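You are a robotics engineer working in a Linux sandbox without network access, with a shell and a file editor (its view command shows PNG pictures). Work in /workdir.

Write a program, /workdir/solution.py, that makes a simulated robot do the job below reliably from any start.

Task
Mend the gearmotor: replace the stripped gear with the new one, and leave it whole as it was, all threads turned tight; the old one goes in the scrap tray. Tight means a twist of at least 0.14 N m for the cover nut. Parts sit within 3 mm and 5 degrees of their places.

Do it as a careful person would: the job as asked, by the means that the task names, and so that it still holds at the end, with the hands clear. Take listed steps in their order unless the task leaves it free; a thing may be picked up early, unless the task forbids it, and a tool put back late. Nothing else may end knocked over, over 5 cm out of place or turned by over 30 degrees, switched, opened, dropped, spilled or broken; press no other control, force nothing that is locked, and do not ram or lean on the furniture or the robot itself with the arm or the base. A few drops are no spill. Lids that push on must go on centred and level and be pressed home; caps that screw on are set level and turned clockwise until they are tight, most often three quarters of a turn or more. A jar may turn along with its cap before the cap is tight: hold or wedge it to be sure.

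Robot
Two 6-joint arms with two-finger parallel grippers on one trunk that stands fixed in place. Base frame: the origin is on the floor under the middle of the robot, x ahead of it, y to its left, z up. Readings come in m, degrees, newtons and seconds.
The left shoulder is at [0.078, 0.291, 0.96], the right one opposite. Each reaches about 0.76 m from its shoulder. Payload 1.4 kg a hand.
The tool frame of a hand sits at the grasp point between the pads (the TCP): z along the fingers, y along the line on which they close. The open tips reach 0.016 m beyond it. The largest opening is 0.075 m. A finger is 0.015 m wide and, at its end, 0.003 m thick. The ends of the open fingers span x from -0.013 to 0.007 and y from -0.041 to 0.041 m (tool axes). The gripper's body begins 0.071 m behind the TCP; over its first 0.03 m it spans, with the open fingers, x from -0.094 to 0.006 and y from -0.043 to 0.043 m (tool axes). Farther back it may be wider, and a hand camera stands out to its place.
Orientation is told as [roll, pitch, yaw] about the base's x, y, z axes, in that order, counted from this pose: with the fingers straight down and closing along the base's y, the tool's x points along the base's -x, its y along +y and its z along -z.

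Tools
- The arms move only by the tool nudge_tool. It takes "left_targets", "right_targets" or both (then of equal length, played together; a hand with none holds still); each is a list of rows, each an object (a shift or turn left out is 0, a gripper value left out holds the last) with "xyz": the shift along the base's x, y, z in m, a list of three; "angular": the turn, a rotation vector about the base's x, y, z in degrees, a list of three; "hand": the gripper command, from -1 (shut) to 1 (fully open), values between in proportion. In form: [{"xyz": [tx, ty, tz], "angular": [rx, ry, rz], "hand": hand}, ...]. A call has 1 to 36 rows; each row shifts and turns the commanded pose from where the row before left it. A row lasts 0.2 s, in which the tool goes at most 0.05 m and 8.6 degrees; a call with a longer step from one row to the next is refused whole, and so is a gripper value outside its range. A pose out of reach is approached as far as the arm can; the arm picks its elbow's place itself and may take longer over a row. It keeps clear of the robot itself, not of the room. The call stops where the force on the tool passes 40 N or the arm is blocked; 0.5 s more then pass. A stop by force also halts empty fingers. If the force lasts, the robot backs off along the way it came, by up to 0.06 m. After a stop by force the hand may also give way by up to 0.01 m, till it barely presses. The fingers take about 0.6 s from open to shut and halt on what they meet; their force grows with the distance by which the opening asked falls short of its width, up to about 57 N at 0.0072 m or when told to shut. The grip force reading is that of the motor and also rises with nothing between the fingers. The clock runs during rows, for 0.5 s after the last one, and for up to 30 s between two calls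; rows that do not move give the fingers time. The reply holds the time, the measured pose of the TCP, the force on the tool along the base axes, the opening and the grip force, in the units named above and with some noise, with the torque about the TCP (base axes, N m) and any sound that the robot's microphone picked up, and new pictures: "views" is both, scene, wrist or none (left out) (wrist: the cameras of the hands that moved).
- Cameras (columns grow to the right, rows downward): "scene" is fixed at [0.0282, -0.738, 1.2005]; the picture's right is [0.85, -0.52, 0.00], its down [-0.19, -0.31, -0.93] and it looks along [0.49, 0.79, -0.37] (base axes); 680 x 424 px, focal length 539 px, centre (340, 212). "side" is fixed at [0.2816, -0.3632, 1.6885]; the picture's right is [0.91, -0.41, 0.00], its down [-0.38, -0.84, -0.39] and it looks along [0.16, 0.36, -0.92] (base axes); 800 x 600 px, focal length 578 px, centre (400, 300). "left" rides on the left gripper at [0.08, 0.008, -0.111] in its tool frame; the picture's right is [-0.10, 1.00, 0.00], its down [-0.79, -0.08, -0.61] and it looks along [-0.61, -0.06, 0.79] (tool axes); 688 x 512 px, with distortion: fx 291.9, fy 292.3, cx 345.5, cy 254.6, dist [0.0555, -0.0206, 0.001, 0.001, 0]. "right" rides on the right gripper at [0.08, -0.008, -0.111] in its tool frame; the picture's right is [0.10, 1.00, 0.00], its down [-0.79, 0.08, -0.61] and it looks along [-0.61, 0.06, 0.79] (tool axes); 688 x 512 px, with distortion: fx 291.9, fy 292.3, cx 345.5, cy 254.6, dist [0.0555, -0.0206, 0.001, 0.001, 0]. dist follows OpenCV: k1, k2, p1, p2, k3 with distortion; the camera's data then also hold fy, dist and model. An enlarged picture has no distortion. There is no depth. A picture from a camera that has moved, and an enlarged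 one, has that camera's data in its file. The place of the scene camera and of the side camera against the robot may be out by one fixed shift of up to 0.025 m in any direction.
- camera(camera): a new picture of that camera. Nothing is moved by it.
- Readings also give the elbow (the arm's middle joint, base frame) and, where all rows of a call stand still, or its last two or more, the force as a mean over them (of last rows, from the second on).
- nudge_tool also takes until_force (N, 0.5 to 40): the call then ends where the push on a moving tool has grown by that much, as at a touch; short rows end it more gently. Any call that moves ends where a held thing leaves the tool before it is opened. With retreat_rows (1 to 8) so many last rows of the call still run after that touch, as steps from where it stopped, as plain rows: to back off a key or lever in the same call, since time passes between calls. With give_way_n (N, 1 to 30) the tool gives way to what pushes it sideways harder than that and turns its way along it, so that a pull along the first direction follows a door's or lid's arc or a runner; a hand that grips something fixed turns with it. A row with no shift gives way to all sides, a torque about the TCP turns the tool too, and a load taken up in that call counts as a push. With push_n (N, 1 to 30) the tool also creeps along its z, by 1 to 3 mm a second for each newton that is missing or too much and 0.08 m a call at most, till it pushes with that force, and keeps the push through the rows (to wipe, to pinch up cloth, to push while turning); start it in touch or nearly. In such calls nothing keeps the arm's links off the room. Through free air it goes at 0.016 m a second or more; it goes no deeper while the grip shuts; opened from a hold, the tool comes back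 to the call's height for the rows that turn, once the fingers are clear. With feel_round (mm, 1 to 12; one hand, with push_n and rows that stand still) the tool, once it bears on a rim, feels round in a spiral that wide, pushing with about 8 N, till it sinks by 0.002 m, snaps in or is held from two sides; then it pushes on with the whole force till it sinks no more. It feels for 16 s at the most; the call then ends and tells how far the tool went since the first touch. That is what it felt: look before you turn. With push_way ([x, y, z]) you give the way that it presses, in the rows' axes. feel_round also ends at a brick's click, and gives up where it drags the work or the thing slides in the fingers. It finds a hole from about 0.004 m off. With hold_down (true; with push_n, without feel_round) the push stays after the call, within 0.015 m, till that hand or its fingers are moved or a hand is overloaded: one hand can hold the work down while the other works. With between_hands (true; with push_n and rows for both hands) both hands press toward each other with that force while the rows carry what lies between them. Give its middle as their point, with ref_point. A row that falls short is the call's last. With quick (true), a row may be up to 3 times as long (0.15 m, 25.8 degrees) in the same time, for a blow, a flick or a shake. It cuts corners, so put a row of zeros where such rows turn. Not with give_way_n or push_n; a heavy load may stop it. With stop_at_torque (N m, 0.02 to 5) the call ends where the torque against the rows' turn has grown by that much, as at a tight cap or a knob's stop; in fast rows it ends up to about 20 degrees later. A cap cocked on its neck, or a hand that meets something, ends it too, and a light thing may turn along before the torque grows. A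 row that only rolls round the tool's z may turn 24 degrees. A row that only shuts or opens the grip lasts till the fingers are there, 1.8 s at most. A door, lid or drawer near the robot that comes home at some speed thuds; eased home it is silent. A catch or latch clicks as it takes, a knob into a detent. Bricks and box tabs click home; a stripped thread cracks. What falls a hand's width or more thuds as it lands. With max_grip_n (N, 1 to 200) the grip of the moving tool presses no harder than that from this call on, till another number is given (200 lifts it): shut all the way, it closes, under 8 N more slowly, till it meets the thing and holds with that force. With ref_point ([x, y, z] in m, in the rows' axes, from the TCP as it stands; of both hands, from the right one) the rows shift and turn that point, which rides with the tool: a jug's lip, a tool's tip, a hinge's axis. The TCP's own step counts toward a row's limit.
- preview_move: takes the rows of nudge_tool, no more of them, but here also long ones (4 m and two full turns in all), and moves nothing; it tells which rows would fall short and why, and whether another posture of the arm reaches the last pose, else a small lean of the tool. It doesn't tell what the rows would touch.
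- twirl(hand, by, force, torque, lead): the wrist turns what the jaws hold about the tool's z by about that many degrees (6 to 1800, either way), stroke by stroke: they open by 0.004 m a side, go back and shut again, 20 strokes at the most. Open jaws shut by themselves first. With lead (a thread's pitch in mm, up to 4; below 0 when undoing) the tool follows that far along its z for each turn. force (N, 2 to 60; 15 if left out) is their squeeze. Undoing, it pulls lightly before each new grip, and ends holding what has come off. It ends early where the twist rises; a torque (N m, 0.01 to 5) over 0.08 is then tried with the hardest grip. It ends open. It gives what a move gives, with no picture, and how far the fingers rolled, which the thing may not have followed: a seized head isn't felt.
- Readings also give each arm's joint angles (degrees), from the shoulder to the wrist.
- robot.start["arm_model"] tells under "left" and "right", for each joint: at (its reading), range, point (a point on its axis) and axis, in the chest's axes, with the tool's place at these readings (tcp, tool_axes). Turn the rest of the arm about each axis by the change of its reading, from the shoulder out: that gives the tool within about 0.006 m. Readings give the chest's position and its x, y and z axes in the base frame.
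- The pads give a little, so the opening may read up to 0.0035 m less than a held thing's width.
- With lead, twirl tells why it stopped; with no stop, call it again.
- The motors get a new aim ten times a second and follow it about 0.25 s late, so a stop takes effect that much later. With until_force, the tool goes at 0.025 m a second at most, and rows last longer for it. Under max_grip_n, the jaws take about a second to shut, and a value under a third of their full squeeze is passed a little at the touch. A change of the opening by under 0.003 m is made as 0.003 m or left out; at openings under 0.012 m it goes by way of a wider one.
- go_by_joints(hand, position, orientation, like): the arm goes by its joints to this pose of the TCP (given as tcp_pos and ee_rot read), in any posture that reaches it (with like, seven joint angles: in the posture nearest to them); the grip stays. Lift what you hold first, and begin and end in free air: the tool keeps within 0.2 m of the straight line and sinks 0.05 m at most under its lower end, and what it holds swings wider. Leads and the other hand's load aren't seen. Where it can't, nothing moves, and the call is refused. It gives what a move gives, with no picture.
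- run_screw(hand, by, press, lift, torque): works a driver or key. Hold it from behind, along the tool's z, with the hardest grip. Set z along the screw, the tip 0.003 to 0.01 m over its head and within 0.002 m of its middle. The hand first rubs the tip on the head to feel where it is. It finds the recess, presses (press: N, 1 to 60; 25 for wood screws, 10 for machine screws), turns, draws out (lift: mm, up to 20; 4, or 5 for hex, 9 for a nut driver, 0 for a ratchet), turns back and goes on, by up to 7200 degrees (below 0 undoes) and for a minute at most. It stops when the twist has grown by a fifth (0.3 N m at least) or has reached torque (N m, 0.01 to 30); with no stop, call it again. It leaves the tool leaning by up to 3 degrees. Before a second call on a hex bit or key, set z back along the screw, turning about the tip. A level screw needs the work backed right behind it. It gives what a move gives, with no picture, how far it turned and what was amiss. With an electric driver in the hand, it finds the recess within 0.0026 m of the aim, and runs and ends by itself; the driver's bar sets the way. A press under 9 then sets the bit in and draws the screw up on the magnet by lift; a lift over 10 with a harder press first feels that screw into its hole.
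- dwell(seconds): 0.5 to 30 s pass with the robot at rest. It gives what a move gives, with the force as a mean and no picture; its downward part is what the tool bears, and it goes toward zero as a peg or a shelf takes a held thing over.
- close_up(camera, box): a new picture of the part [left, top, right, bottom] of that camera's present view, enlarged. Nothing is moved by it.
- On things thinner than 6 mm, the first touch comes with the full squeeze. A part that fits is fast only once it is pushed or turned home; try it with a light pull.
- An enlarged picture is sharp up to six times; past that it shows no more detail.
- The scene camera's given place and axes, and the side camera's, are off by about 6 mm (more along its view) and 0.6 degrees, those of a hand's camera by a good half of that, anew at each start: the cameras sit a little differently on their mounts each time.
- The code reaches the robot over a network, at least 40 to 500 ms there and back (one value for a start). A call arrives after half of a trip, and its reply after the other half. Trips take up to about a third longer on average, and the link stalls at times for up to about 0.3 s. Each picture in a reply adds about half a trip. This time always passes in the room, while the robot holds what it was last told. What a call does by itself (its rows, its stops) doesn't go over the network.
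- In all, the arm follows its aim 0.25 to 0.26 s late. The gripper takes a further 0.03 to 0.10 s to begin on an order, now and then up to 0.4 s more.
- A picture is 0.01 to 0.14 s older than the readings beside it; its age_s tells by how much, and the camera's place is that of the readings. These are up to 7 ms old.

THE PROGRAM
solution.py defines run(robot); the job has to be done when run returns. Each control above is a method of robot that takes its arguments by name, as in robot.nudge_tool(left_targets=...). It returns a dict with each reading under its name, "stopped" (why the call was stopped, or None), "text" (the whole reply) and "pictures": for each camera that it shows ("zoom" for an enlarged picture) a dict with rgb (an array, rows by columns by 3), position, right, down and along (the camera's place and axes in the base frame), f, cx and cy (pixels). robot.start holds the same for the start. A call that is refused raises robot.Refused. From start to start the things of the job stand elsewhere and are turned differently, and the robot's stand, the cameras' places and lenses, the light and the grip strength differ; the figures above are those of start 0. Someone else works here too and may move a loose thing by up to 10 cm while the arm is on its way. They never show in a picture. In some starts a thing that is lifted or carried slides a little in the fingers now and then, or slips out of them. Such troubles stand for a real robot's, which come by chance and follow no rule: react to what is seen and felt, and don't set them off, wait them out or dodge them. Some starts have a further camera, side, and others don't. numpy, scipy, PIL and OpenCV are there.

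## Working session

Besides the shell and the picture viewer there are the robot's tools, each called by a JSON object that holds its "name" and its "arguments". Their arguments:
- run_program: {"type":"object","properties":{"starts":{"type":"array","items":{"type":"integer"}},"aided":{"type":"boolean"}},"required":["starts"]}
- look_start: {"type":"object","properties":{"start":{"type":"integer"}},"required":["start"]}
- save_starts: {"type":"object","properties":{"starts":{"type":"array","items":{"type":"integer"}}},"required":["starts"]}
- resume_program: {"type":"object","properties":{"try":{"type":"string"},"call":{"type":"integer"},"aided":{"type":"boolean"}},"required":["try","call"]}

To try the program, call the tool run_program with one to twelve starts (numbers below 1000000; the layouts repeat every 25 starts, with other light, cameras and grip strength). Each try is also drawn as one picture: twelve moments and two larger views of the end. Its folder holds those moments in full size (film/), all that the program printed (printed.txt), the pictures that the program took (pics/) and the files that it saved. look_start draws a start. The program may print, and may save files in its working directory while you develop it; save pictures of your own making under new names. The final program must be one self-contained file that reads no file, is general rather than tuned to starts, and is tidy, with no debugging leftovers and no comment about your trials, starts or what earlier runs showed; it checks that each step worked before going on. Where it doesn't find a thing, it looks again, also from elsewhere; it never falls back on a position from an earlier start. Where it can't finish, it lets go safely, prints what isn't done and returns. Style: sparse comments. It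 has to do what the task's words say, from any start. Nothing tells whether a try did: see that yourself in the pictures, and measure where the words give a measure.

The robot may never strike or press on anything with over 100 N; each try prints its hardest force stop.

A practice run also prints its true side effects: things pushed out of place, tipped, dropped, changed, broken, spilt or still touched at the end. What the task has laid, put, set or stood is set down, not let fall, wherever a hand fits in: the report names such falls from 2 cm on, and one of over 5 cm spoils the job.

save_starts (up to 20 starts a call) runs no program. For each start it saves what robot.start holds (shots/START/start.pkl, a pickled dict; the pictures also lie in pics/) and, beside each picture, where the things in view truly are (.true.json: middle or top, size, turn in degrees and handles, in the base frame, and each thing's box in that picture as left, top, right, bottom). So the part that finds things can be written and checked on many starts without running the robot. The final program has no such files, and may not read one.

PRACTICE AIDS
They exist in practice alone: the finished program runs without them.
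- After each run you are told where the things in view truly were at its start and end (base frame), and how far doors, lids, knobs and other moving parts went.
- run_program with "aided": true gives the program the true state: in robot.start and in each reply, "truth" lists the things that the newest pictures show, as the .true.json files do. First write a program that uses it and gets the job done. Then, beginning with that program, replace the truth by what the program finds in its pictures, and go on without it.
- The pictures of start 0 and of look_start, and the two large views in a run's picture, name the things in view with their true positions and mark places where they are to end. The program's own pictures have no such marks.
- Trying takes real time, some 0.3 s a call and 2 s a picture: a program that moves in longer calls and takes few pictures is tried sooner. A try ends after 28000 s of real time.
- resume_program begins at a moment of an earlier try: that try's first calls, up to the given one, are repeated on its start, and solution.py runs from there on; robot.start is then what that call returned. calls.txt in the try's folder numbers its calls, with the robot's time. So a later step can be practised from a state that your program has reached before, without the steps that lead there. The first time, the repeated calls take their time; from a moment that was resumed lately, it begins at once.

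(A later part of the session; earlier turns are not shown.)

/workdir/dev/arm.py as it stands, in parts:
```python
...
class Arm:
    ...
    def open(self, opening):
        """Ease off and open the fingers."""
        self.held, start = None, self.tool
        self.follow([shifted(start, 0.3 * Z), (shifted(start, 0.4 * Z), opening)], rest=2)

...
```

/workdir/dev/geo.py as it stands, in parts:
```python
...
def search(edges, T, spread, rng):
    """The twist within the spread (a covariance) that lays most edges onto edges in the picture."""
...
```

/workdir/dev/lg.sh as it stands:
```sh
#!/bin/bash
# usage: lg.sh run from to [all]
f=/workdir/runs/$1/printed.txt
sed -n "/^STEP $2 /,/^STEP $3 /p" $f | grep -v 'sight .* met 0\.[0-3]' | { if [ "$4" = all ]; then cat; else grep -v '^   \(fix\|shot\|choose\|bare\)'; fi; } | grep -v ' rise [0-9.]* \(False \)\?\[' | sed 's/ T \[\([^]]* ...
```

View /tmp/m1.png

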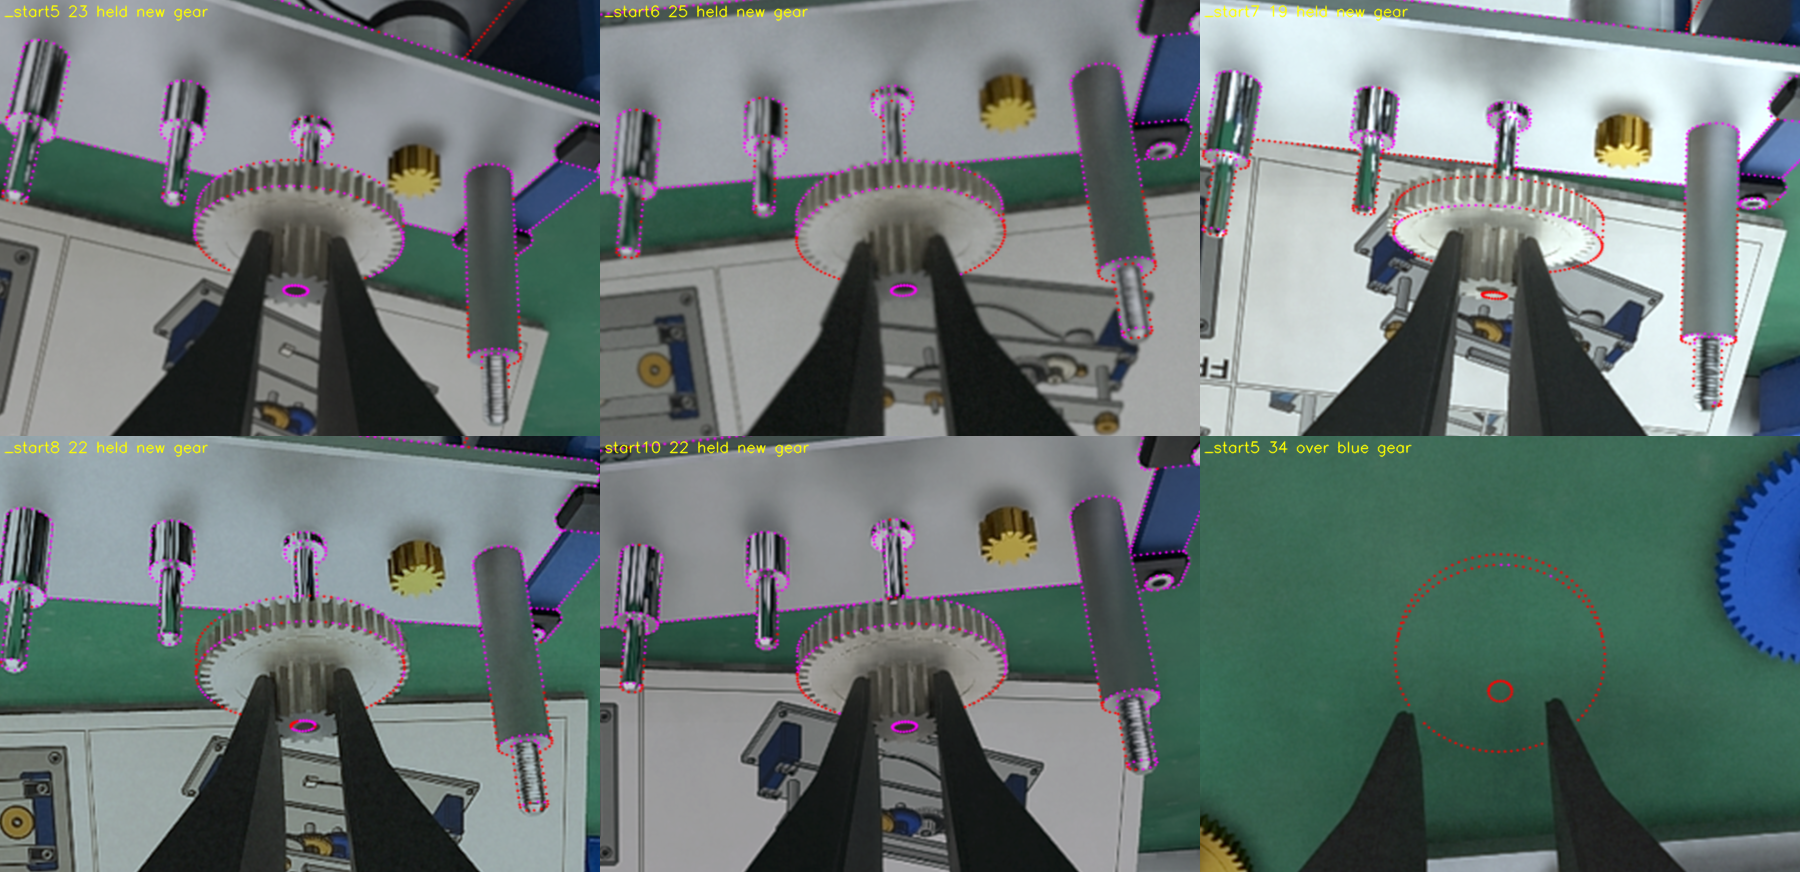

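```bash
cd /workdir; python - <<'EOT'
import re,glob,collections,numpy as np
D=collections.defaultdict(list)
for f in glob.glob('runs/030_*/printed.txt'):
    L=open(f).read().split('\n')
    for i,l in enumerate(L):
        m=re.match(r'   shot \d+ (\w+) (.*)',l)
        if m and m[1] in('seated','scrapped','held','tight','over'):
            s=re.match(r'   sight (.*) met (\S+) colour (\S+) d \[(.*)\]',L[i+1])
            if s and not ('start14' in f and 'nut' in l): D[m[1],re.sub('first |second ','',s[1])].append([float(s[2]),float(s[3])]+[float(x) for x in s[4].split()])
for k,v in sorted(D.items()):
    v=np.array(v); print(k,len(v),'met',np.sort(v[:,0])[[0,1,len(v)//2]],'col',np.sort(v[:,1])[[0,1,len(v)//2]],'dz',v[:,4].min(),v[:,4].max(),'dxy',np.abs(v[:,2:4]).max().round(1))
EOT
grep -h 'pushed -\|pushed [0-9]*\.[0-9] \|spiral' runs/030_*/printed.txt | grep -v 'pushed 2.5 ' | awk '{print $3, ($4<-3.5?"in":"out")}' | sort | uniq -c; grep -h waggle runs/030_*/printed.txt | awk '{print $4,$6}' | sort | uniq -c; grep -h ' F \[' runs/030_*/printed.txt | grep -v 'pulled\|nip\|rise' | python -c "
import sys,re,numpy as np
for l in sys.stdin:
    F=np.array(re.search(r' F \[(.*?)\]',l)[1].split(),float)
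    if np.linalg.norm(F)>7: print(l[:130].rstrip())" | head -20; W=150 bash dev/lg.sh 030_start2 7 9 | head -50
```

```text
('held', 'black gear') 11 met [0.46 0.48 0.64] col [0.96 0.96 0.97] dz -1.07 0.91 dxy 1.0
('held', 'blue gear') 11 met [0.66 0.72 0.8 ] col [0.98 0.98 0.99] dz -0.18 1.08 dxy 0.6
('held', 'cover') 11 met [0.73 0.77 0.88] col [0.97 0.97 0.98] dz -0.36 1.36 dxy 2.0
('held', 'gold gear') 11 met [0.41 0.52 0.62] col [0.86 0.9  0.91] dz -0.41 0.39 dxy 1.0
('held', 'new gear') 16 met [0.41 0.58 0.72] col [0.19 0.29 0.56] dz -0.96 0.58 dxy 1.7
('held', 'nut') 28 met [0.51 0.53 0.82] col [0.79 0.83 0.89] dz -1.03 0.75 dxy 1.5
('held', 'output gear') 11 met [0.55 0.57 0.67] col [0.74 0.91 0.93] dz -0.34 0.7 dxy 0.8
('over', 'black gear') 22 met [0.66 0.66 0.82] col [0.88 0.89 0.91] dz -0.68 2.28 dxy 5.9
('over', 'blue gear') 24 met [0.   0.74 0.82] col [0.   0.99 0.99] dz -0.55 1.72 dxy 5.6
('over', 'cover') 22 met [0.74 0.76 0.87] col [0.99 0.99 1.  ] dz -0.28 1.38 dxy 4.3
('over', 'gold gear') 24 met [0.81 0.82 0.87] col [0.89 0.91 0.94] dz -0.12 1.79 dxy 6.8
('over', 'new gear') 46 met [0.   0.01 0.83] col [0.   0.   0.77] dz -2.41 2.29 dxy 13.0
('over', 'nut') 40 met [0.75 0.77 0.86] col [0.62 0.79 0.91] dz -0.89 1.62 dxy 4.7
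('over', 'output gear') 22 met [0.69 0.72 0.8 ] col [0.91 0.92 0.94] dz -0.78 1.91 dxy 3.7
('over', 'stripped gear') 12 met [0.63 0.65 0.73] col [0.9  0.96 0.97] dz -2.19 3.66 dxy 4.5
('scrapped', 'stripped gear') 12 met [0.63 0.68 0.8 ] col [0.45 0.51 0.98] dz -3.22 2.71 dxy 3.9
('seated', 'black gear') 11 met [0.55 0.59 0.68] col [0.98 0.98 0.98] dz -1.4 0.34 dxy 0.5
('seated', 'blue gear') 11 met [0.6  0.65 0.75] col [0.98 0.98 0.99] dz -0.77 0.44 dxy 0.6
('seated', 'cover') 11 met [0.6  0.74 0.85] col [0.99 0.99 1.  ] dz 0.27 1.14 dxy 1.8
('seated', 'gold gear') 11 met [0.67 0.7  0.77] col [0.89 0.89 0.91] dz -0.81 1.75 dxy 1.1
('seated', 'new gear') 11 met [0.7  0.72 0.74] col [0.72 0.77 0.84] dz -0.52 -0.15 dxy 0.9
('seated', 'output gear') 11 met [0.57 0.59 0.67] col [0.91 0.93 0.94] dz -0.16 0.38 dxy 0.6
('tight', 'nut') 20 met [0.85 0.86 0.89] col [0.9  0.9  0.96] dz -0.14 0.82 dxy 0.4
     66 pushed in
      2 pushed out
     66 -1.0 0:
      1 -1.0 6:
     11 9.7 0:
  429.9 l down 5 [-108.51 -142.72    1.41] w 10.4 F [-0.2  0.2  8.1] T [-0.02  0.07  0.02]
  481.6 l down 5 [-135.1  -147.81    2.15] w 10.7 F [-1.3 -1.3  7. ] T [-0.11  0.05  0.02]
  437.5 l down 5 [ -12.1  -145.9     2.55] w 4.8 F [-0.1 -0.4  7.8] T [-0.13  0.03  0.01]
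  467.3 l down 5 [ -85.58 -145.65    2.12] w 11.7 F [-2.5  0.6  8.1] T [-0.03 -0.05  0.  ]
  530.3 l down 5 [-145.24 -135.01    2.38] w 10.1 F [-2.5  0.4  9.2] T [-0.12  0.1  -0.03]
  593.4 r gripped [ 237.48 -152.78    8.94] w 10.8 F [-0.2 -0.6  7.4] T [-0.14 -0.01 -0.02]
  481.0 r down 5 [388.63   3.69   5.99] w 10.4 F [-3.2  2.4 14.2] T [-0.04 -0.02  0.02]
  371.8 l down 5 [-107.   -148.39    0.1 ] w 12.2 F [-0.7 -0.8  8.8] T [ 0.11  0.07 -0.02]
  398.7 l down 5 [-197.3   -35.36    3.41] w 10.5 F [-0.7 -0.2  7.1] T [ 0.1   0.13 -0.02]
  427.3 l down 5 [-212.66  -95.53    3.03] w 10.5 F [-0.2 -0.3 10. ] T [ 0.08  0.12 -0.02]
  508.1 l down 5 [-258.55   -1.69    3.47] w 10.5 F [-3.2 -1.4  7.2] T [0.03 0.17 0.03]
  385.8 l down 5 [-145.49 -142.51    0.68] w 7.3 F [-1.9  1.1  6.9] T [-0.08  0.09  0.01]
  423.4 r down 5 [ 151.52 -105.17    3.05] w 11.9 F [-1.3 -1.4  6.8] T [0.05 0.01 0.01]
  429.0 l down 5 [ -26.86 -142.33    1.62] w 12.0 F [-1.3  0.   9. ] T [ 0.02 -0.03  0.05]
  433.8 l down 5 [-163.25 -153.42    3.07] w 10.3 F [-1.5 -0.6 11.3] T [-0.04 -0.13 -0.01]
  369.1 l down 5 [-157.44 -124.13    1.96] w 7.1 F [-1.6  0.   7.5] T [-0.11 -0.09  0.  ]
STEP 7 call 243 real 1103
== scrap stripped gear at 430.1
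 444.3 r at stripped gear [-57.9 0.34 62.48] w 22.8 F [-0.7 -2.6 -0.1] T[0.01 0.06 0.03] 
 445.4 r gripped [-57.3 0.97 62.4 ] w 10.9 F [0.1 0.6 0.4] T[-0.01 0.02 0.02] 
 447.2 r drawn [-56.64 1.43 71.79] w 10.9 F [0.7 1.3 0.1] T[-0.01 0. -0.02] 
 sight scrap tray met 0.73 colour 0.99 d [-9.41 26.41 0.81 -1.58 -0.06 12.57]
 sight scrap tray met 0.85 colour 0.99 d [ 2.51 25.11 1.25 -1.07 0.05 -7.3 ]
 sight scrap tray met 0.52 colour 0.99 d [ -0.66 29.12 -0.23 -2.38 -1.66 -14.7 ]
 tray 0.85 [-2.79 5.87 1.25 -1.07 -0.02 0.25]
 found scrap tray [386. -6.76 1.25] tilt 1.1
 458.9 r down 5 [385.06 1.87 6.02] w 10.9 F [-3.2 -0.3 5.3] T[0.01 0.11 0.01] 
 sight stripped gear met 0.63 colour 0.45 d [ 1.7 -0.94 1.78 -0.04 1.85 0. ]
STEP 8 call 265 real 1185
== refit new gear at 462.4
Trouble: the new gear is not where it was.
 sight new gear met 0.61 colour 0.83 d [-0.29 -3.81 4.37 10.1 0.55 -0. ]
 found new gear [281.05 -69.31 4.37] tilt 10.1
 sight new gear met 0.64 colour 0.78 d [ 0.15 1.7 0.75 -0.06 0.59 0. ]
 sight new gear met 0.8 colour 0.64 d [ 1.52 0.25 0.48 -0.41 0.48 0. ]
 493.8 l at new gear [281.94 -67.45 15.65] w 22.4 F [ 0.1 -2. 0.3] T[ 0.02 -0.04 0. ] 
 494.9 l gripped [281.85 -67.45 15.65] w 10.9 F [ 0.2 -1.4 0.2] T[ 0.01 -0.01 0.03] 
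 508.1 l down 5 [-258.55 -1.69 3.47] w 10.5 F [-3.2 -1.4 7.2] T[0.03 0.17 0.03] 
 sight new gear met 0.85 colour 0.83 d [2.03 0.67 1.3 0.56 0.74 0. ]
 sight new gear met 0.83 colour 0.78 d [ 0.49 -0.67 0.47 0.21 0.16 0. ]
 521.7 l at new gear [-258.6 1.61 9. ] w 22.8 F [-1.4 -0.1 0.5] T[-0.01 -0.03 0. ] 
 522.9 l gripped [-258.64 1.48 8.79] w 10.5 F [-0.3 0.2 0.8] T[0.03 0. 0.01] 
 sight new gear met 0.71 colour 0.63 d [ 0.41 0.18 -0.08 -0.11 -0.2 -0. ]
 534.6 l pushed -7.1 [-56.68 -0.08 60.94] w 10.5 F [-0.1 0.4 0.2] T[ 0. 0.01 -0.02] 
 536.2 l waggle -1.0 by 0: -0.6 [-56.19 0.03 52.36] w 10.5 F [-0.4 -0.1 2.8] T[0.03 0.02 0. ] 
 sight new gear met 0.74 colour 0.85 d [ 0.76 0.33 -0.4 -0.4 0.58 -0. ]
STEP 9 call 317 real 1369
```

```bash
cd /workdir/dev; wc -l geo.py kin.py parts.py arm.py scene.py hands.py job.py full.py; cat geo.py kin.py
```

```text
  371 geo.py
   50 kin.py
   95 parts.py
  246 arm.py
  204 scene.py
  358 hands.py
  332 job.py
   43 full.py
 1699 total
"""Mend the gearmotor. Lengths are in mm and angles in degrees unless they go to the robot."""
import itertools
import operator

import cv2
import numpy as np
from scipy.ndimage import gaussian_filter1d
from scipy.optimize import least_squares
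from scipy.spatial import ConvexHull
from scipy.spatial.transform import Rotation

# ---------------------------------------------------------------- geometry

X, Y, Z = np.eye(3)
DOWN = np.diag([-1.0, 1.0, -1.0])
norm = np.linalg.norm
rank = operator.itemgetter(0)


def unit(v):
    return v / np.maximum(norm(v, axis=-1, keepdims=True), 1e-12)


def rot(vector):
    return cv2.Rodrigues(np.radians(np.asarray(vector, float)))[0]


def turn_of(R):
    return Rotation.from_matrix(R).as_rotvec(degrees=True)


def pose(p=(0, 0, 0), R=np.eye(3)):
    T = np.eye(4)
    T[:3, :3], T[:3, 3] = R, p
    return T


def inv(T):
    return pose(-T[:3, :3].T @ T[:3, 3], T[:3, :3].T)


def apply(T, points):
    return np.asarray(points, float) @ T[:3, :3].T + T[:3, 3]


def shifted(T, by):
    return pose(T[:3, 3] + by, T[:3, :3])


def twist(d):
    return pose(d[:3], rot(d[3:]))


def untwist(T):
    return np.r_[T[:3, 3], turn_of(T[:3, :3])]


def pose_spread(spread, pivot):
    """The covariance of a twist about the origin, given that of a twist about a pivot."""
    move = np.eye(6)
    move[:3, 3:] = np.radians(np.cross(np.eye(3), pivot))
    return move @ spread @ move.T


def angle_between(a, b):
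    return np.degrees(np.arccos(np.clip(unit(a) @ unit(b), -1, 1)))


def swing(a, b):
    """The shortest rotation that takes direction a to direction b."""
    axis = np.cross(a, b)
    if norm(axis) < 1e-9:
        axis = np.cross(a, X if abs(a[0]) < 0.9 else Y)
    return rot(unit(axis) * angle_between(a, b))


def on_level(eye, rays, height):
    """Where rays of a camera meet a level plane."""
    rays = rays @ eye[:3, :3].T
    return eye[:3, 3] + rays * (height - eye[2, 3]) / np.minimum(rays[..., 2:], -0.05)


def yaw_of(direction):
    return np.degrees(np.arctan2(direction[1], direction[0]))


def wrap(angle):
    return (angle + 180) % 360 - 180


class Hull:
    """A convex solid. Creases are tracked only where it is marked as sharp."""

    def __init__(self, points, stuff, sharp=False, tracked=True):
        self.points, self.stuff, self.sharp, self.tracked = np.array(points, float), stuff, sharp, tracked
        hull = ConvexHull(self.points)
        self.planes, face = np.unique(hull.equations.round(5) + 0.0, axis=0, return_inverse=True)
        face = face.ravel()
        self.edges = np.array([(*np.delete(hull.simplices[i], k), face[i], face[j])
                               for i, near in enumerate(hull.neighbors) for k, j in enumerate(near) if face[i] < face[j]])
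        self.centre = (self.points.min(0) + self.points.max(0)) / 2
        self.reach = norm(self.points - self.centre, axis=1).max()

    def distance(self, points):
        return (points @ self.planes[:, :3].T + self.planes[:, 3]).max(-1)

    def hit(self, eye, rays):
        rate = rays @ self.planes[:, :3].T
        t = -(self.planes[:, :3] @ eye + self.planes[:, 3]) / np.where(np.abs(rate) < 1e-12, 1e-12, rate)
        enter = np.where(rate < 0, t, -np.inf).max(1)
        leave = np.where(rate >= 0, t, np.inf).min(1)
        return np.where((enter < leave) & (enter > 0), enter, np.inf)

    def rim(self):
        ends = self.points[self.edges[:, :2]]
        return np.vstack([self.points] + [line_samples(a, b, 4.0)[0] for a, b in ends])

    def outline(self, eye, step):
        facing = self.planes[:, :3] @ eye + self.planes[:, 3] > 0
        for a, b, f, g in self.edges:
            if facing[f] != facing[g] or (self.sharp and facing[f]):
                yield line_samples(self.points[a], self.points[b], step) + (facing[f] == facing[g],)


class Round:
    """An upright cylinder."""

    def __init__(self, u, v, radius, low, high, stuff, tracked=True, samples=10):
        self.xy, self.radius, self.low, self.high = np.array([u, v], float), radius, low, high
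        self.stuff, self.tracked, self.samples = stuff, tracked, samples
        self.centre = np.array([u, v, (low + high) / 2])
        self.reach = np.hypot(radius, (high - low) / 2)

    def distance(self, points):
        out = norm(points[..., :2] - self.xy, axis=-1) - self.radius
        up = np.maximum(self.low - points[..., 2], points[..., 2] - self.high)
        return np.minimum(np.maximum(out, up), 0) + np.hypot(np.maximum(out, 0), np.maximum(up, 0))

    def hit(self, eye, rays):
        o = eye[:2] - self.xy
        a, b = (rays[:, :2] ** 2).sum(1) + 1e-12, rays[:, :2] @ o
        square = b * b - a * (o @ o - self.radius ** 2)
        root = np.sqrt(np.maximum(square, 0))
        caps = (np.array([[self.low], [self.high]]) - eye[2]) / np.where(np.abs(rays[:, 2]) < 1e-12, 1e-12, rays[:, 2])
        enter, leave = np.maximum((-b - root) / a, caps.min(0)), np.minimum((-b + root) / a, caps.max(0))
        return np.where((square > 0) & (enter < leave) & (enter > 0), enter, np.inf)

    def rim(self):
        a = np.linspace(0, 2 * np.pi, int(2 * self.radius) + 4, endpoint=False)
        return np.c_[self.xy + self.radius * np.c_[np.cos(a), np.sin(a)], np.full(len(a), self.high)]

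    def outline(self, eye, step):
        o = eye[:2] - self.xy
        count = max(self.samples, int(2 * np.pi * self.radius / step))
        a = (np.arange(count) + 0.5) * 2 * np.pi / count
        out = np.c_[np.cos(a), np.sin(a)]
        side = out @ o > self.radius
        for z, cap in ((self.high, eye[2] > self.high), (self.low, eye[2] < self.low)):
            ring = np.c_[self.xy + self.radius * out, np.full(count, z)]
            along = np.c_[-out[:, 1], out[:, 0], np.zeros(count)]
            yield ring[side != cap], along[side != cap], False
            if cap:
                yield ring[side], along[side], True
        if norm(o) > self.radius:
            for sign in (-1, 1):
                a = np.arctan2(o[1], o[0]) + sign * np.arccos(self.radius / norm(o))
                xy = self.xy + self.radius * np.array([np.cos(a), np.sin(a)])
                yield line_samples(np.r_[xy, self.low], np.r_[xy, self.high], step) + (False,)


def line_samples(a, b, step):
    count = int(norm(b - a) / step)
    share = (np.arange(count)[:, None] + 0.5) / max(count, 1)
    return a + share * (b - a), np.tile(unit(b - a), (count, 1))


def block(us, vs, zs, stuff, chamfer=0.0, tracked=True):
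    corners = np.array(list(itertools.product(us, vs, zs)), float)
    inward = np.sign(corners.mean(0) - corners)
    if chamfer:
        corners = np.vstack([corners + chamfer * inward * (1 - axis) for axis in np.eye(3)])
    return Hull(corners, stuff, sharp=not chamfer, tracked=tracked)


def cast(bodies, eye, rays):
    """Distance to, and stuff of, the first solid that each unit ray meets. A body is (solids, pose)."""
    depth, stuff = np.full(len(rays), np.inf), np.full(len(rays), MAT)
    for solids, T in bodies:
        o, d = apply(inv(T), eye), rays @ T[:3, :3]
        for solid in solids:
            to = solid.centre - o
            near = np.flatnonzero(to @ to - (d @ to) ** 2 < solid.reach ** 2)
            if len(near):
                t = solid.hit(o, d[near])
                nearer = t < depth[near]
                depth[near[nearer]], stuff[near[nearer]] = t[nearer], solid.stuff
    return depth, stuff


# ---------------------------------------------------------------- pictures

MAT, STEEL, BLUE, BRASS, BLACK, BROWN, WHITE, RED, SHADE, HIDDEN = range(10)
# Red-green and blue-yellow chroma and darkness of each stuff.
LOOKS = np.array([[-0.26, 0.0, 0], [-0.01, 0.0, 0], [-0.18, 0.40, 0], [0.06, -0.32, 0], [0.0, 0.0, 0.25],
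                  [0.13, -0.20, 0], [0.0, -0.02, 0], [0.70, -0.35, 0], [np.nan, np.nan, 0.15], [0.0, 0.0, 0.25]])
MAT_COLOUR = np.array([47.0, 100.0, 77.0])
# The range of those three measures on the loose parts.
RANGES = {STEEL: [(-0.08, 0.05), (-0.07, 0.08), (-2, -0.84)], WHITE: [(-0.07, 0.05), (-0.09, 0.06), (-2, -1.02)],
          BLACK: [(-0.10, 0.06), (-0.08, 0.10), (-0.92, 0)], BLUE: [(-0.35, 0.0), (0.18, 1), (-2, 0)],
          BRASS: [(-0.08, 0.22), (-1, -0.15), (-2, 0)], BROWN: [(0.03, 0.26), (-0.35, -0.10), (-2, 0)],
          RED: [(0.35, 2), (-1, 0), (-2, 0)]}


class View:
    """A picture without distortion, with its camera's pose as the robot reads it."""

    def __init__(self, picture, gain=1.0):
        self.rgb = np.ascontiguousarray(picture['rgb'])
        self.f, self.c = float(picture['f']), np.array([picture['cx'], picture['cy']], float) - 0.5
        self.size = np.array(self.rgb.shape[1::-1])
        if picture.get('dist') is not None:
            K = np.array([[self.f, 0, self.c[0]], [0, picture['fy'], self.c[1]], [0, 0, 1]])
            self.f *= 1.045
            flat = np.array([[self.f, 0, self.c[0]], [0, self.f, self.c[1]], [0, 0, 1]])
            self.rgb = cv2.undistort(self.rgb, K, np.array(picture['dist'], float), None, flat)
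        axes = np.array([picture['right'], picture['down'], picture['along']], float).T
        self.T = pose(1000 * np.array(picture['position']), Rotation.from_matrix(axes).as_matrix())
        self.gain, self.image = gain, (self.rgb * gain).astype(np.float32)

    def balance(self):
        """Even out brightness and colour cast by the green mat, if enough of it shows."""
        mat = self.mat()
        if mat.mean() > 0.08:
            gain = MAT_COLOUR / np.median(self.image[mat], 0)
            self.gain, self.image = self.gain * gain, (self.image * gain).astype(np.float32)

    def mat(self):
        tint = looks(cv2.blur(self.image, (3, 3)))
        return (tint[..., 0] < -0.115) & (np.abs(tint[..., 1]) < 0.1)

    def likeness(self, stuff):
        """How well each pixel's colour suits a stuff (0..1)."""
        tint, (low, high) = looks(cv2.blur(self.image, (3, 3))), np.array(RANGES[stuff], np.float32).T
        return np.clip(0.7 + np.minimum(tint - low, high - tint).min(-1) / 0.04, 0, 1)

    def project(self, points):
        return self.f * points[..., :2] / np.maximum(points[..., 2:], 1.0) + self.c

    def rays(self, pixels):
        pixels = np.asarray(pixels, float)
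        return unit(np.concatenate([(pixels - self.c) / self.f, np.ones(pixels.shape[:-1] + (1,))], -1))

    def inside(self, pixels, margin=0):
        return ((pixels >= margin) & (pixels <= self.size - 1 - margin)).all(-1)

    def sample(self, pixels, image=None):
        pixels = pixels.astype(np.float32)
        return cv2.remap(self.image if image is None else image, pixels[..., 0], pixels[..., 1], cv2.INTER_LINEAR,
                         borderMode=cv2.BORDER_REPLICATE)


def looks(rgb):
    total = rgb.sum(-1) + 12
    r, g, b = np.moveaxis(rgb, -1, 0) / total
    return np.stack([r - g, b - (r + g) / 2, -0.17 * np.log(total)], -1)


class Edges:
    """The visible edges of a body in a view, with the picture's colours across each of them."""

    def __init__(self, view, solids, T, others, spacing, span, creases=True):
        eye = inv(T)[:3, 3]
        step = spacing * max(60.0, min(s.distance(eye) for s in solids)) / view.f
        pieces = [(p, d, np.full(len(p), crease)) for s in solids if s.tracked
                  for p, d, crease in s.outline(eye, step) if creases or not crease]
        points, along, crease = (np.concatenate(column) for column in zip(*pieces))
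        seen = apply(T, points)
        pixel = view.project(seen)
        tangent = unit(view.project(apply(T, points + 0.1 * along)) - pixel)
        normal = tangent[:, ::-1] * [1, -1]
        keep = np.flatnonzero(view.inside(pixel, 4) & (seen[:, 2] > 20))
        bodies = [(solids, T)] + others(T)
        aside = np.array([0, -1, 1, -3, 3])[:, None, None] * max(1.5, view.f / 400)
        depth, stuff = cast(bodies, np.zeros(3), view.rays(pixel[keep] + aside * normal[keep]).reshape(-1, 3))
        depth, stuff = depth.reshape(5, -1), stuff.reshape(5, -1)
        good = (depth[0] > norm(seen[keep], axis=1) - 0.5) & (stuff != HIDDEN).all(0)
        keep = keep[good]
        self.view, self.points, self.pixel, self.normal = view, points[keep], pixel[keep], normal[keep]
        self.sides, self.crease = stuff[1:3, good], crease[keep]
        self.offsets = np.arange(-span, span + 0.01, 0.5 if span < 10 else 1.0)
        self.colours = np.zeros((0, len(self.offsets), 3))
        if len(keep):
            across = self.pixel[:, None] + self.offsets[:, None] * self.normal[:, None]
            self.colours = np.mean([view.sample(across + k * tangent[keep, None]) for k in (-1.5, 0, 1.5)], 0)

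    def offset(self, T):
        return ((self.view.project(apply(T, self.points)) - self.pixel) * self.normal).sum(1)

    def rates(self, T):
        """Pixels across each edge per unit of a twist in the body's frame."""
        seen = apply(T, self.points)
        lean = (self.normal * seen[:, :2]).sum(1) / seen[:, 2]
        pull = (np.c_[self.normal, -lean] * self.view.f / seen[:, 2:]) @ T[:3, :3]
        return np.c_[pull, np.radians(np.cross(self.points, pull))]

    def strength(self):
        """How much each offset looks like the expected edge (0..1), and the place of the peak near it."""
        per_pixel = 1 / (self.offsets[1] - self.offsets[0])
        slope = norm(gaussian_filter1d(self.colours, 0.7 * per_pixel, axis=1, order=1, mode='nearest'), axis=2)
        left, right = np.roll(slope, 1, 1), np.roll(slope, -1, 1)
        peak = (slope > left) & (slope >= right)
        peak[:, [0, -1]] = False
        place = self.offsets + 0.5 * (right - left) / np.maximum(2 * slope - left - right, 1e-6) / per_pixel
        change = 3.6 * per_pixel * gaussian_filter1d(looks(self.colours), 1.3 * per_pixel, axis=1, order=1, mode='nearest')
        expected = np.nan_to_num(LOOKS[self.sides[1]] - LOOKS[self.sides[0]])
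        size = norm(expected, axis=1)
        match = np.einsum('ijk,ik->ij', change, expected) / np.maximum(size, 0.1)[:, None] ** 2
        contrast = np.clip(slope * per_pixel / (0.07 * self.colours.mean(2) + 3), 0, 1)
        typed = np.clip(1.6 * match, 0, 1) * np.sqrt(contrast)
        return peak * np.where(size[:, None] > 0.1, typed, 0.5 * contrast), np.where(peak, place, self.offsets)


def search(edges, T, spread, rng):
    """The twist within the spread (a covariance) that lays most edges onto edges in the picture."""
    strength, _ = edges.strength()
    rates, rows = edges.rates(T), np.arange(len(strength))
    root = np.linalg.cholesky(spread + 1e-9 * np.eye(6))
    rates = (rates @ root).astype(np.float32)
    best, width = np.zeros((1, 6)), 1.0
    reach = np.sqrt((rates ** 2).sum(1)).mean()
    for blur in np.geomspace(max(1.5, 0.35 * reach), 1.0, 6):
        score = np.log(0.15 + np.minimum(1, 2.5 * blur * gaussian_filter1d(strength, blur, axis=1, mode='constant')))
        tries = np.vstack([best, best[rng.integers(len(best), size=1200)] + width * rng.standard_normal((1200, 6))])
        column = np.clip(np.rint(tries.astype(np.float32) @ rates.T - edges.offsets[0]), 0, len(edges.offsets) - 1)
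        total = score[rows, column.astype(int)].mean(1) - 0.004 * (tries ** 2).sum(1)
        best, width = tries[np.argsort(-total)[:25]], min(0.6 * width, 1.2 * blur / reach)
    return root @ best[0]


def settle(edges, T, prior, spread, scales):
    """Refine the body's pose in the camera. Returns it, its information and the shares of edges that were met,
    among those across its x and across its y."""
    data = [(e, *e.strength()) for e in edges if len(e.points)]
    for scale in scales:
        info = np.linalg.inv(spread + 1e-9 * np.eye(6))
        pull, hits, count = -info @ untwist(inv(prior) @ T), np.zeros(2), np.full(2, 1.5)
        for e, strength, place in data:
            miss = place - e.offset(T)[:, None]
            vote = strength * np.exp(-0.5 * (miss / scale) ** 2)
            rows, best = np.arange(len(vote)), vote.argmax(1)
            e.miss, e.weight = miss[rows, best], vote[rows, best] / (0.1 + vote.sum(1))
            rates = e.rates(T)
            info = info + rates.T @ (rates * e.weight[:, None]) / 4
            pull = pull + rates.T @ (e.weight * e.miss) / 4
            across = unit(rates[:, :2]) ** 2
            hits, count = hits + (vote[rows, best] > 0.15) @ across, count + across.sum(0)
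        T = T @ twist(np.linalg.solve(info, pull))
    return T, info, hits / count


def track(views, solids, prior, spread, others=lambda T: [], rough=True):
    """Fit a body to views from one camera pose. Given its pose, others() lists the bodies round it."""
    T, view = prior, views[0]
    if rough:
        edges = Edges(view, solids, T, others, 9, 45, creases=False)
        if len(edges.points) < 12:
            return prior, np.linalg.inv(spread + 1e-9 * np.eye(6)), np.zeros(2)
        T = T @ twist(search(edges, T, spread, np.random.default_rng(0)))
        T, _, _ = settle([Edges(view, solids, T, others, 6, 9)], T, prior, spread, [3, 3, 2, 2, 1.5, 1.5])
    T, _, _ = settle([Edges(v, solids, T, others, 5, 7) for v in views], T, prior, spread, [2.5, 2, 1.5, 1.2, 1, 1])
    return settle([Edges(v, solids, T, others, 4, 4) for v in views], T, prior, spread, [1, 0.8, 0.8, 0.8])
from geo import *
# ---------------------------------------------------------------- kinematics


class Chain:
    """One arm's links. Angles: azimuth, shoulder, elbow, wrist pitch, wrist tilt, roll."""

    def __init__(self, start, side):
        model = start['arm_model'][side]
        point = 1000 * (np.array(model['point']) + start['chest position'])
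        tcp = 1000 * (np.array(model['tcp']) + start['chest position'])
        tool = np.array(model['tool_axes'])
        self.base = np.r_[point[0, :2], point[1, 2]]
        self.shoulder = norm(point[1] - self.base)
        self.upper, self.fore = norm(point[3] - point[1]), norm(point[4] - point[3])
        self.drop = norm(np.cross(point[4] - point[5], model['axis'][5]))
        self.wrist = np.array([tool[0] @ (point[6] - tcp), 0, tool[2] @ (point[5] - tcp)])
        self.bend = model['at'][3] - angle_between(point[3] - point[1], point[4] - point[3])
        self.limits = np.array(model['range'], float)[[0, 1, 3, 4, 5, 6]]
        if model['axis'][0][2] < 0:
            self.limits[0] = -self.limits[0, ::-1]

    def joints(self, T, elbow=0.0):
        """Joint angles for a tool pose. If it is too far off, the elbow stays bent by the given angle."""
        wrist = apply(T, self.wrist) - self.base
        azimuth = np.arctan2(wrist[1], wrist[0])
        out = np.array([np.cos(azimuth), np.sin(azimuth), 0])
        across, z = np.array([-out[1], out[0], 0]), T[:3, 2]
        pitch = np.arctan2(z @ out, z[2]) % (2 * np.pi)
        r = wrist @ out - self.shoulder - self.drop * np.sin(pitch)
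        h = wrist[2] - self.drop * np.cos(pitch)
        span = np.hypot(r, h)
        bend = np.arccos(np.clip((span ** 2 - self.upper ** 2 - self.fore ** 2) / (2 * self.upper * self.fore), -1, 1))
        bend = max(bend, np.radians(elbow - self.bend))
        lean = np.arctan2(r, h) - np.arctan2(self.fore * np.sin(bend), self.upper + self.fore * np.cos(bend))
        hinge = np.cos(pitch) * out - np.sin(pitch) * Z
        roll = np.arctan2(-T[:3, 1] @ hinge, T[:3, 0] @ hinge)
        q = np.degrees([azimuth, lean, bend, pitch - lean - bend, np.arcsin(np.clip(z @ across, -1, 1)), roll])
        return q + [0, 0, self.bend, -self.bend, 90, 0]

    def frames(self, q):
        """The tool pose for joint angles, with a point and the direction of each joint's axis."""
        links = [(self.base, Z, q[0]), (self.shoulder * X, Y, q[1]), (self.upper * Z, Y, q[2] - self.bend),
                 (self.fore * Z, Y, q[3] + self.bend), (self.drop * Z, -X, q[4] - 90), (0 * Z, Z, q[5])]
        T, points, axes = np.eye(4), [], []
        for offset, axis, angle in links:
            T = T @ pose(offset, rot(axis * angle))
            points.append(T[:3, 3])
            axes.append(T[:3, :3] @ axis)
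        return T @ pose(-self.wrist), np.array(points), np.array(axes)
```

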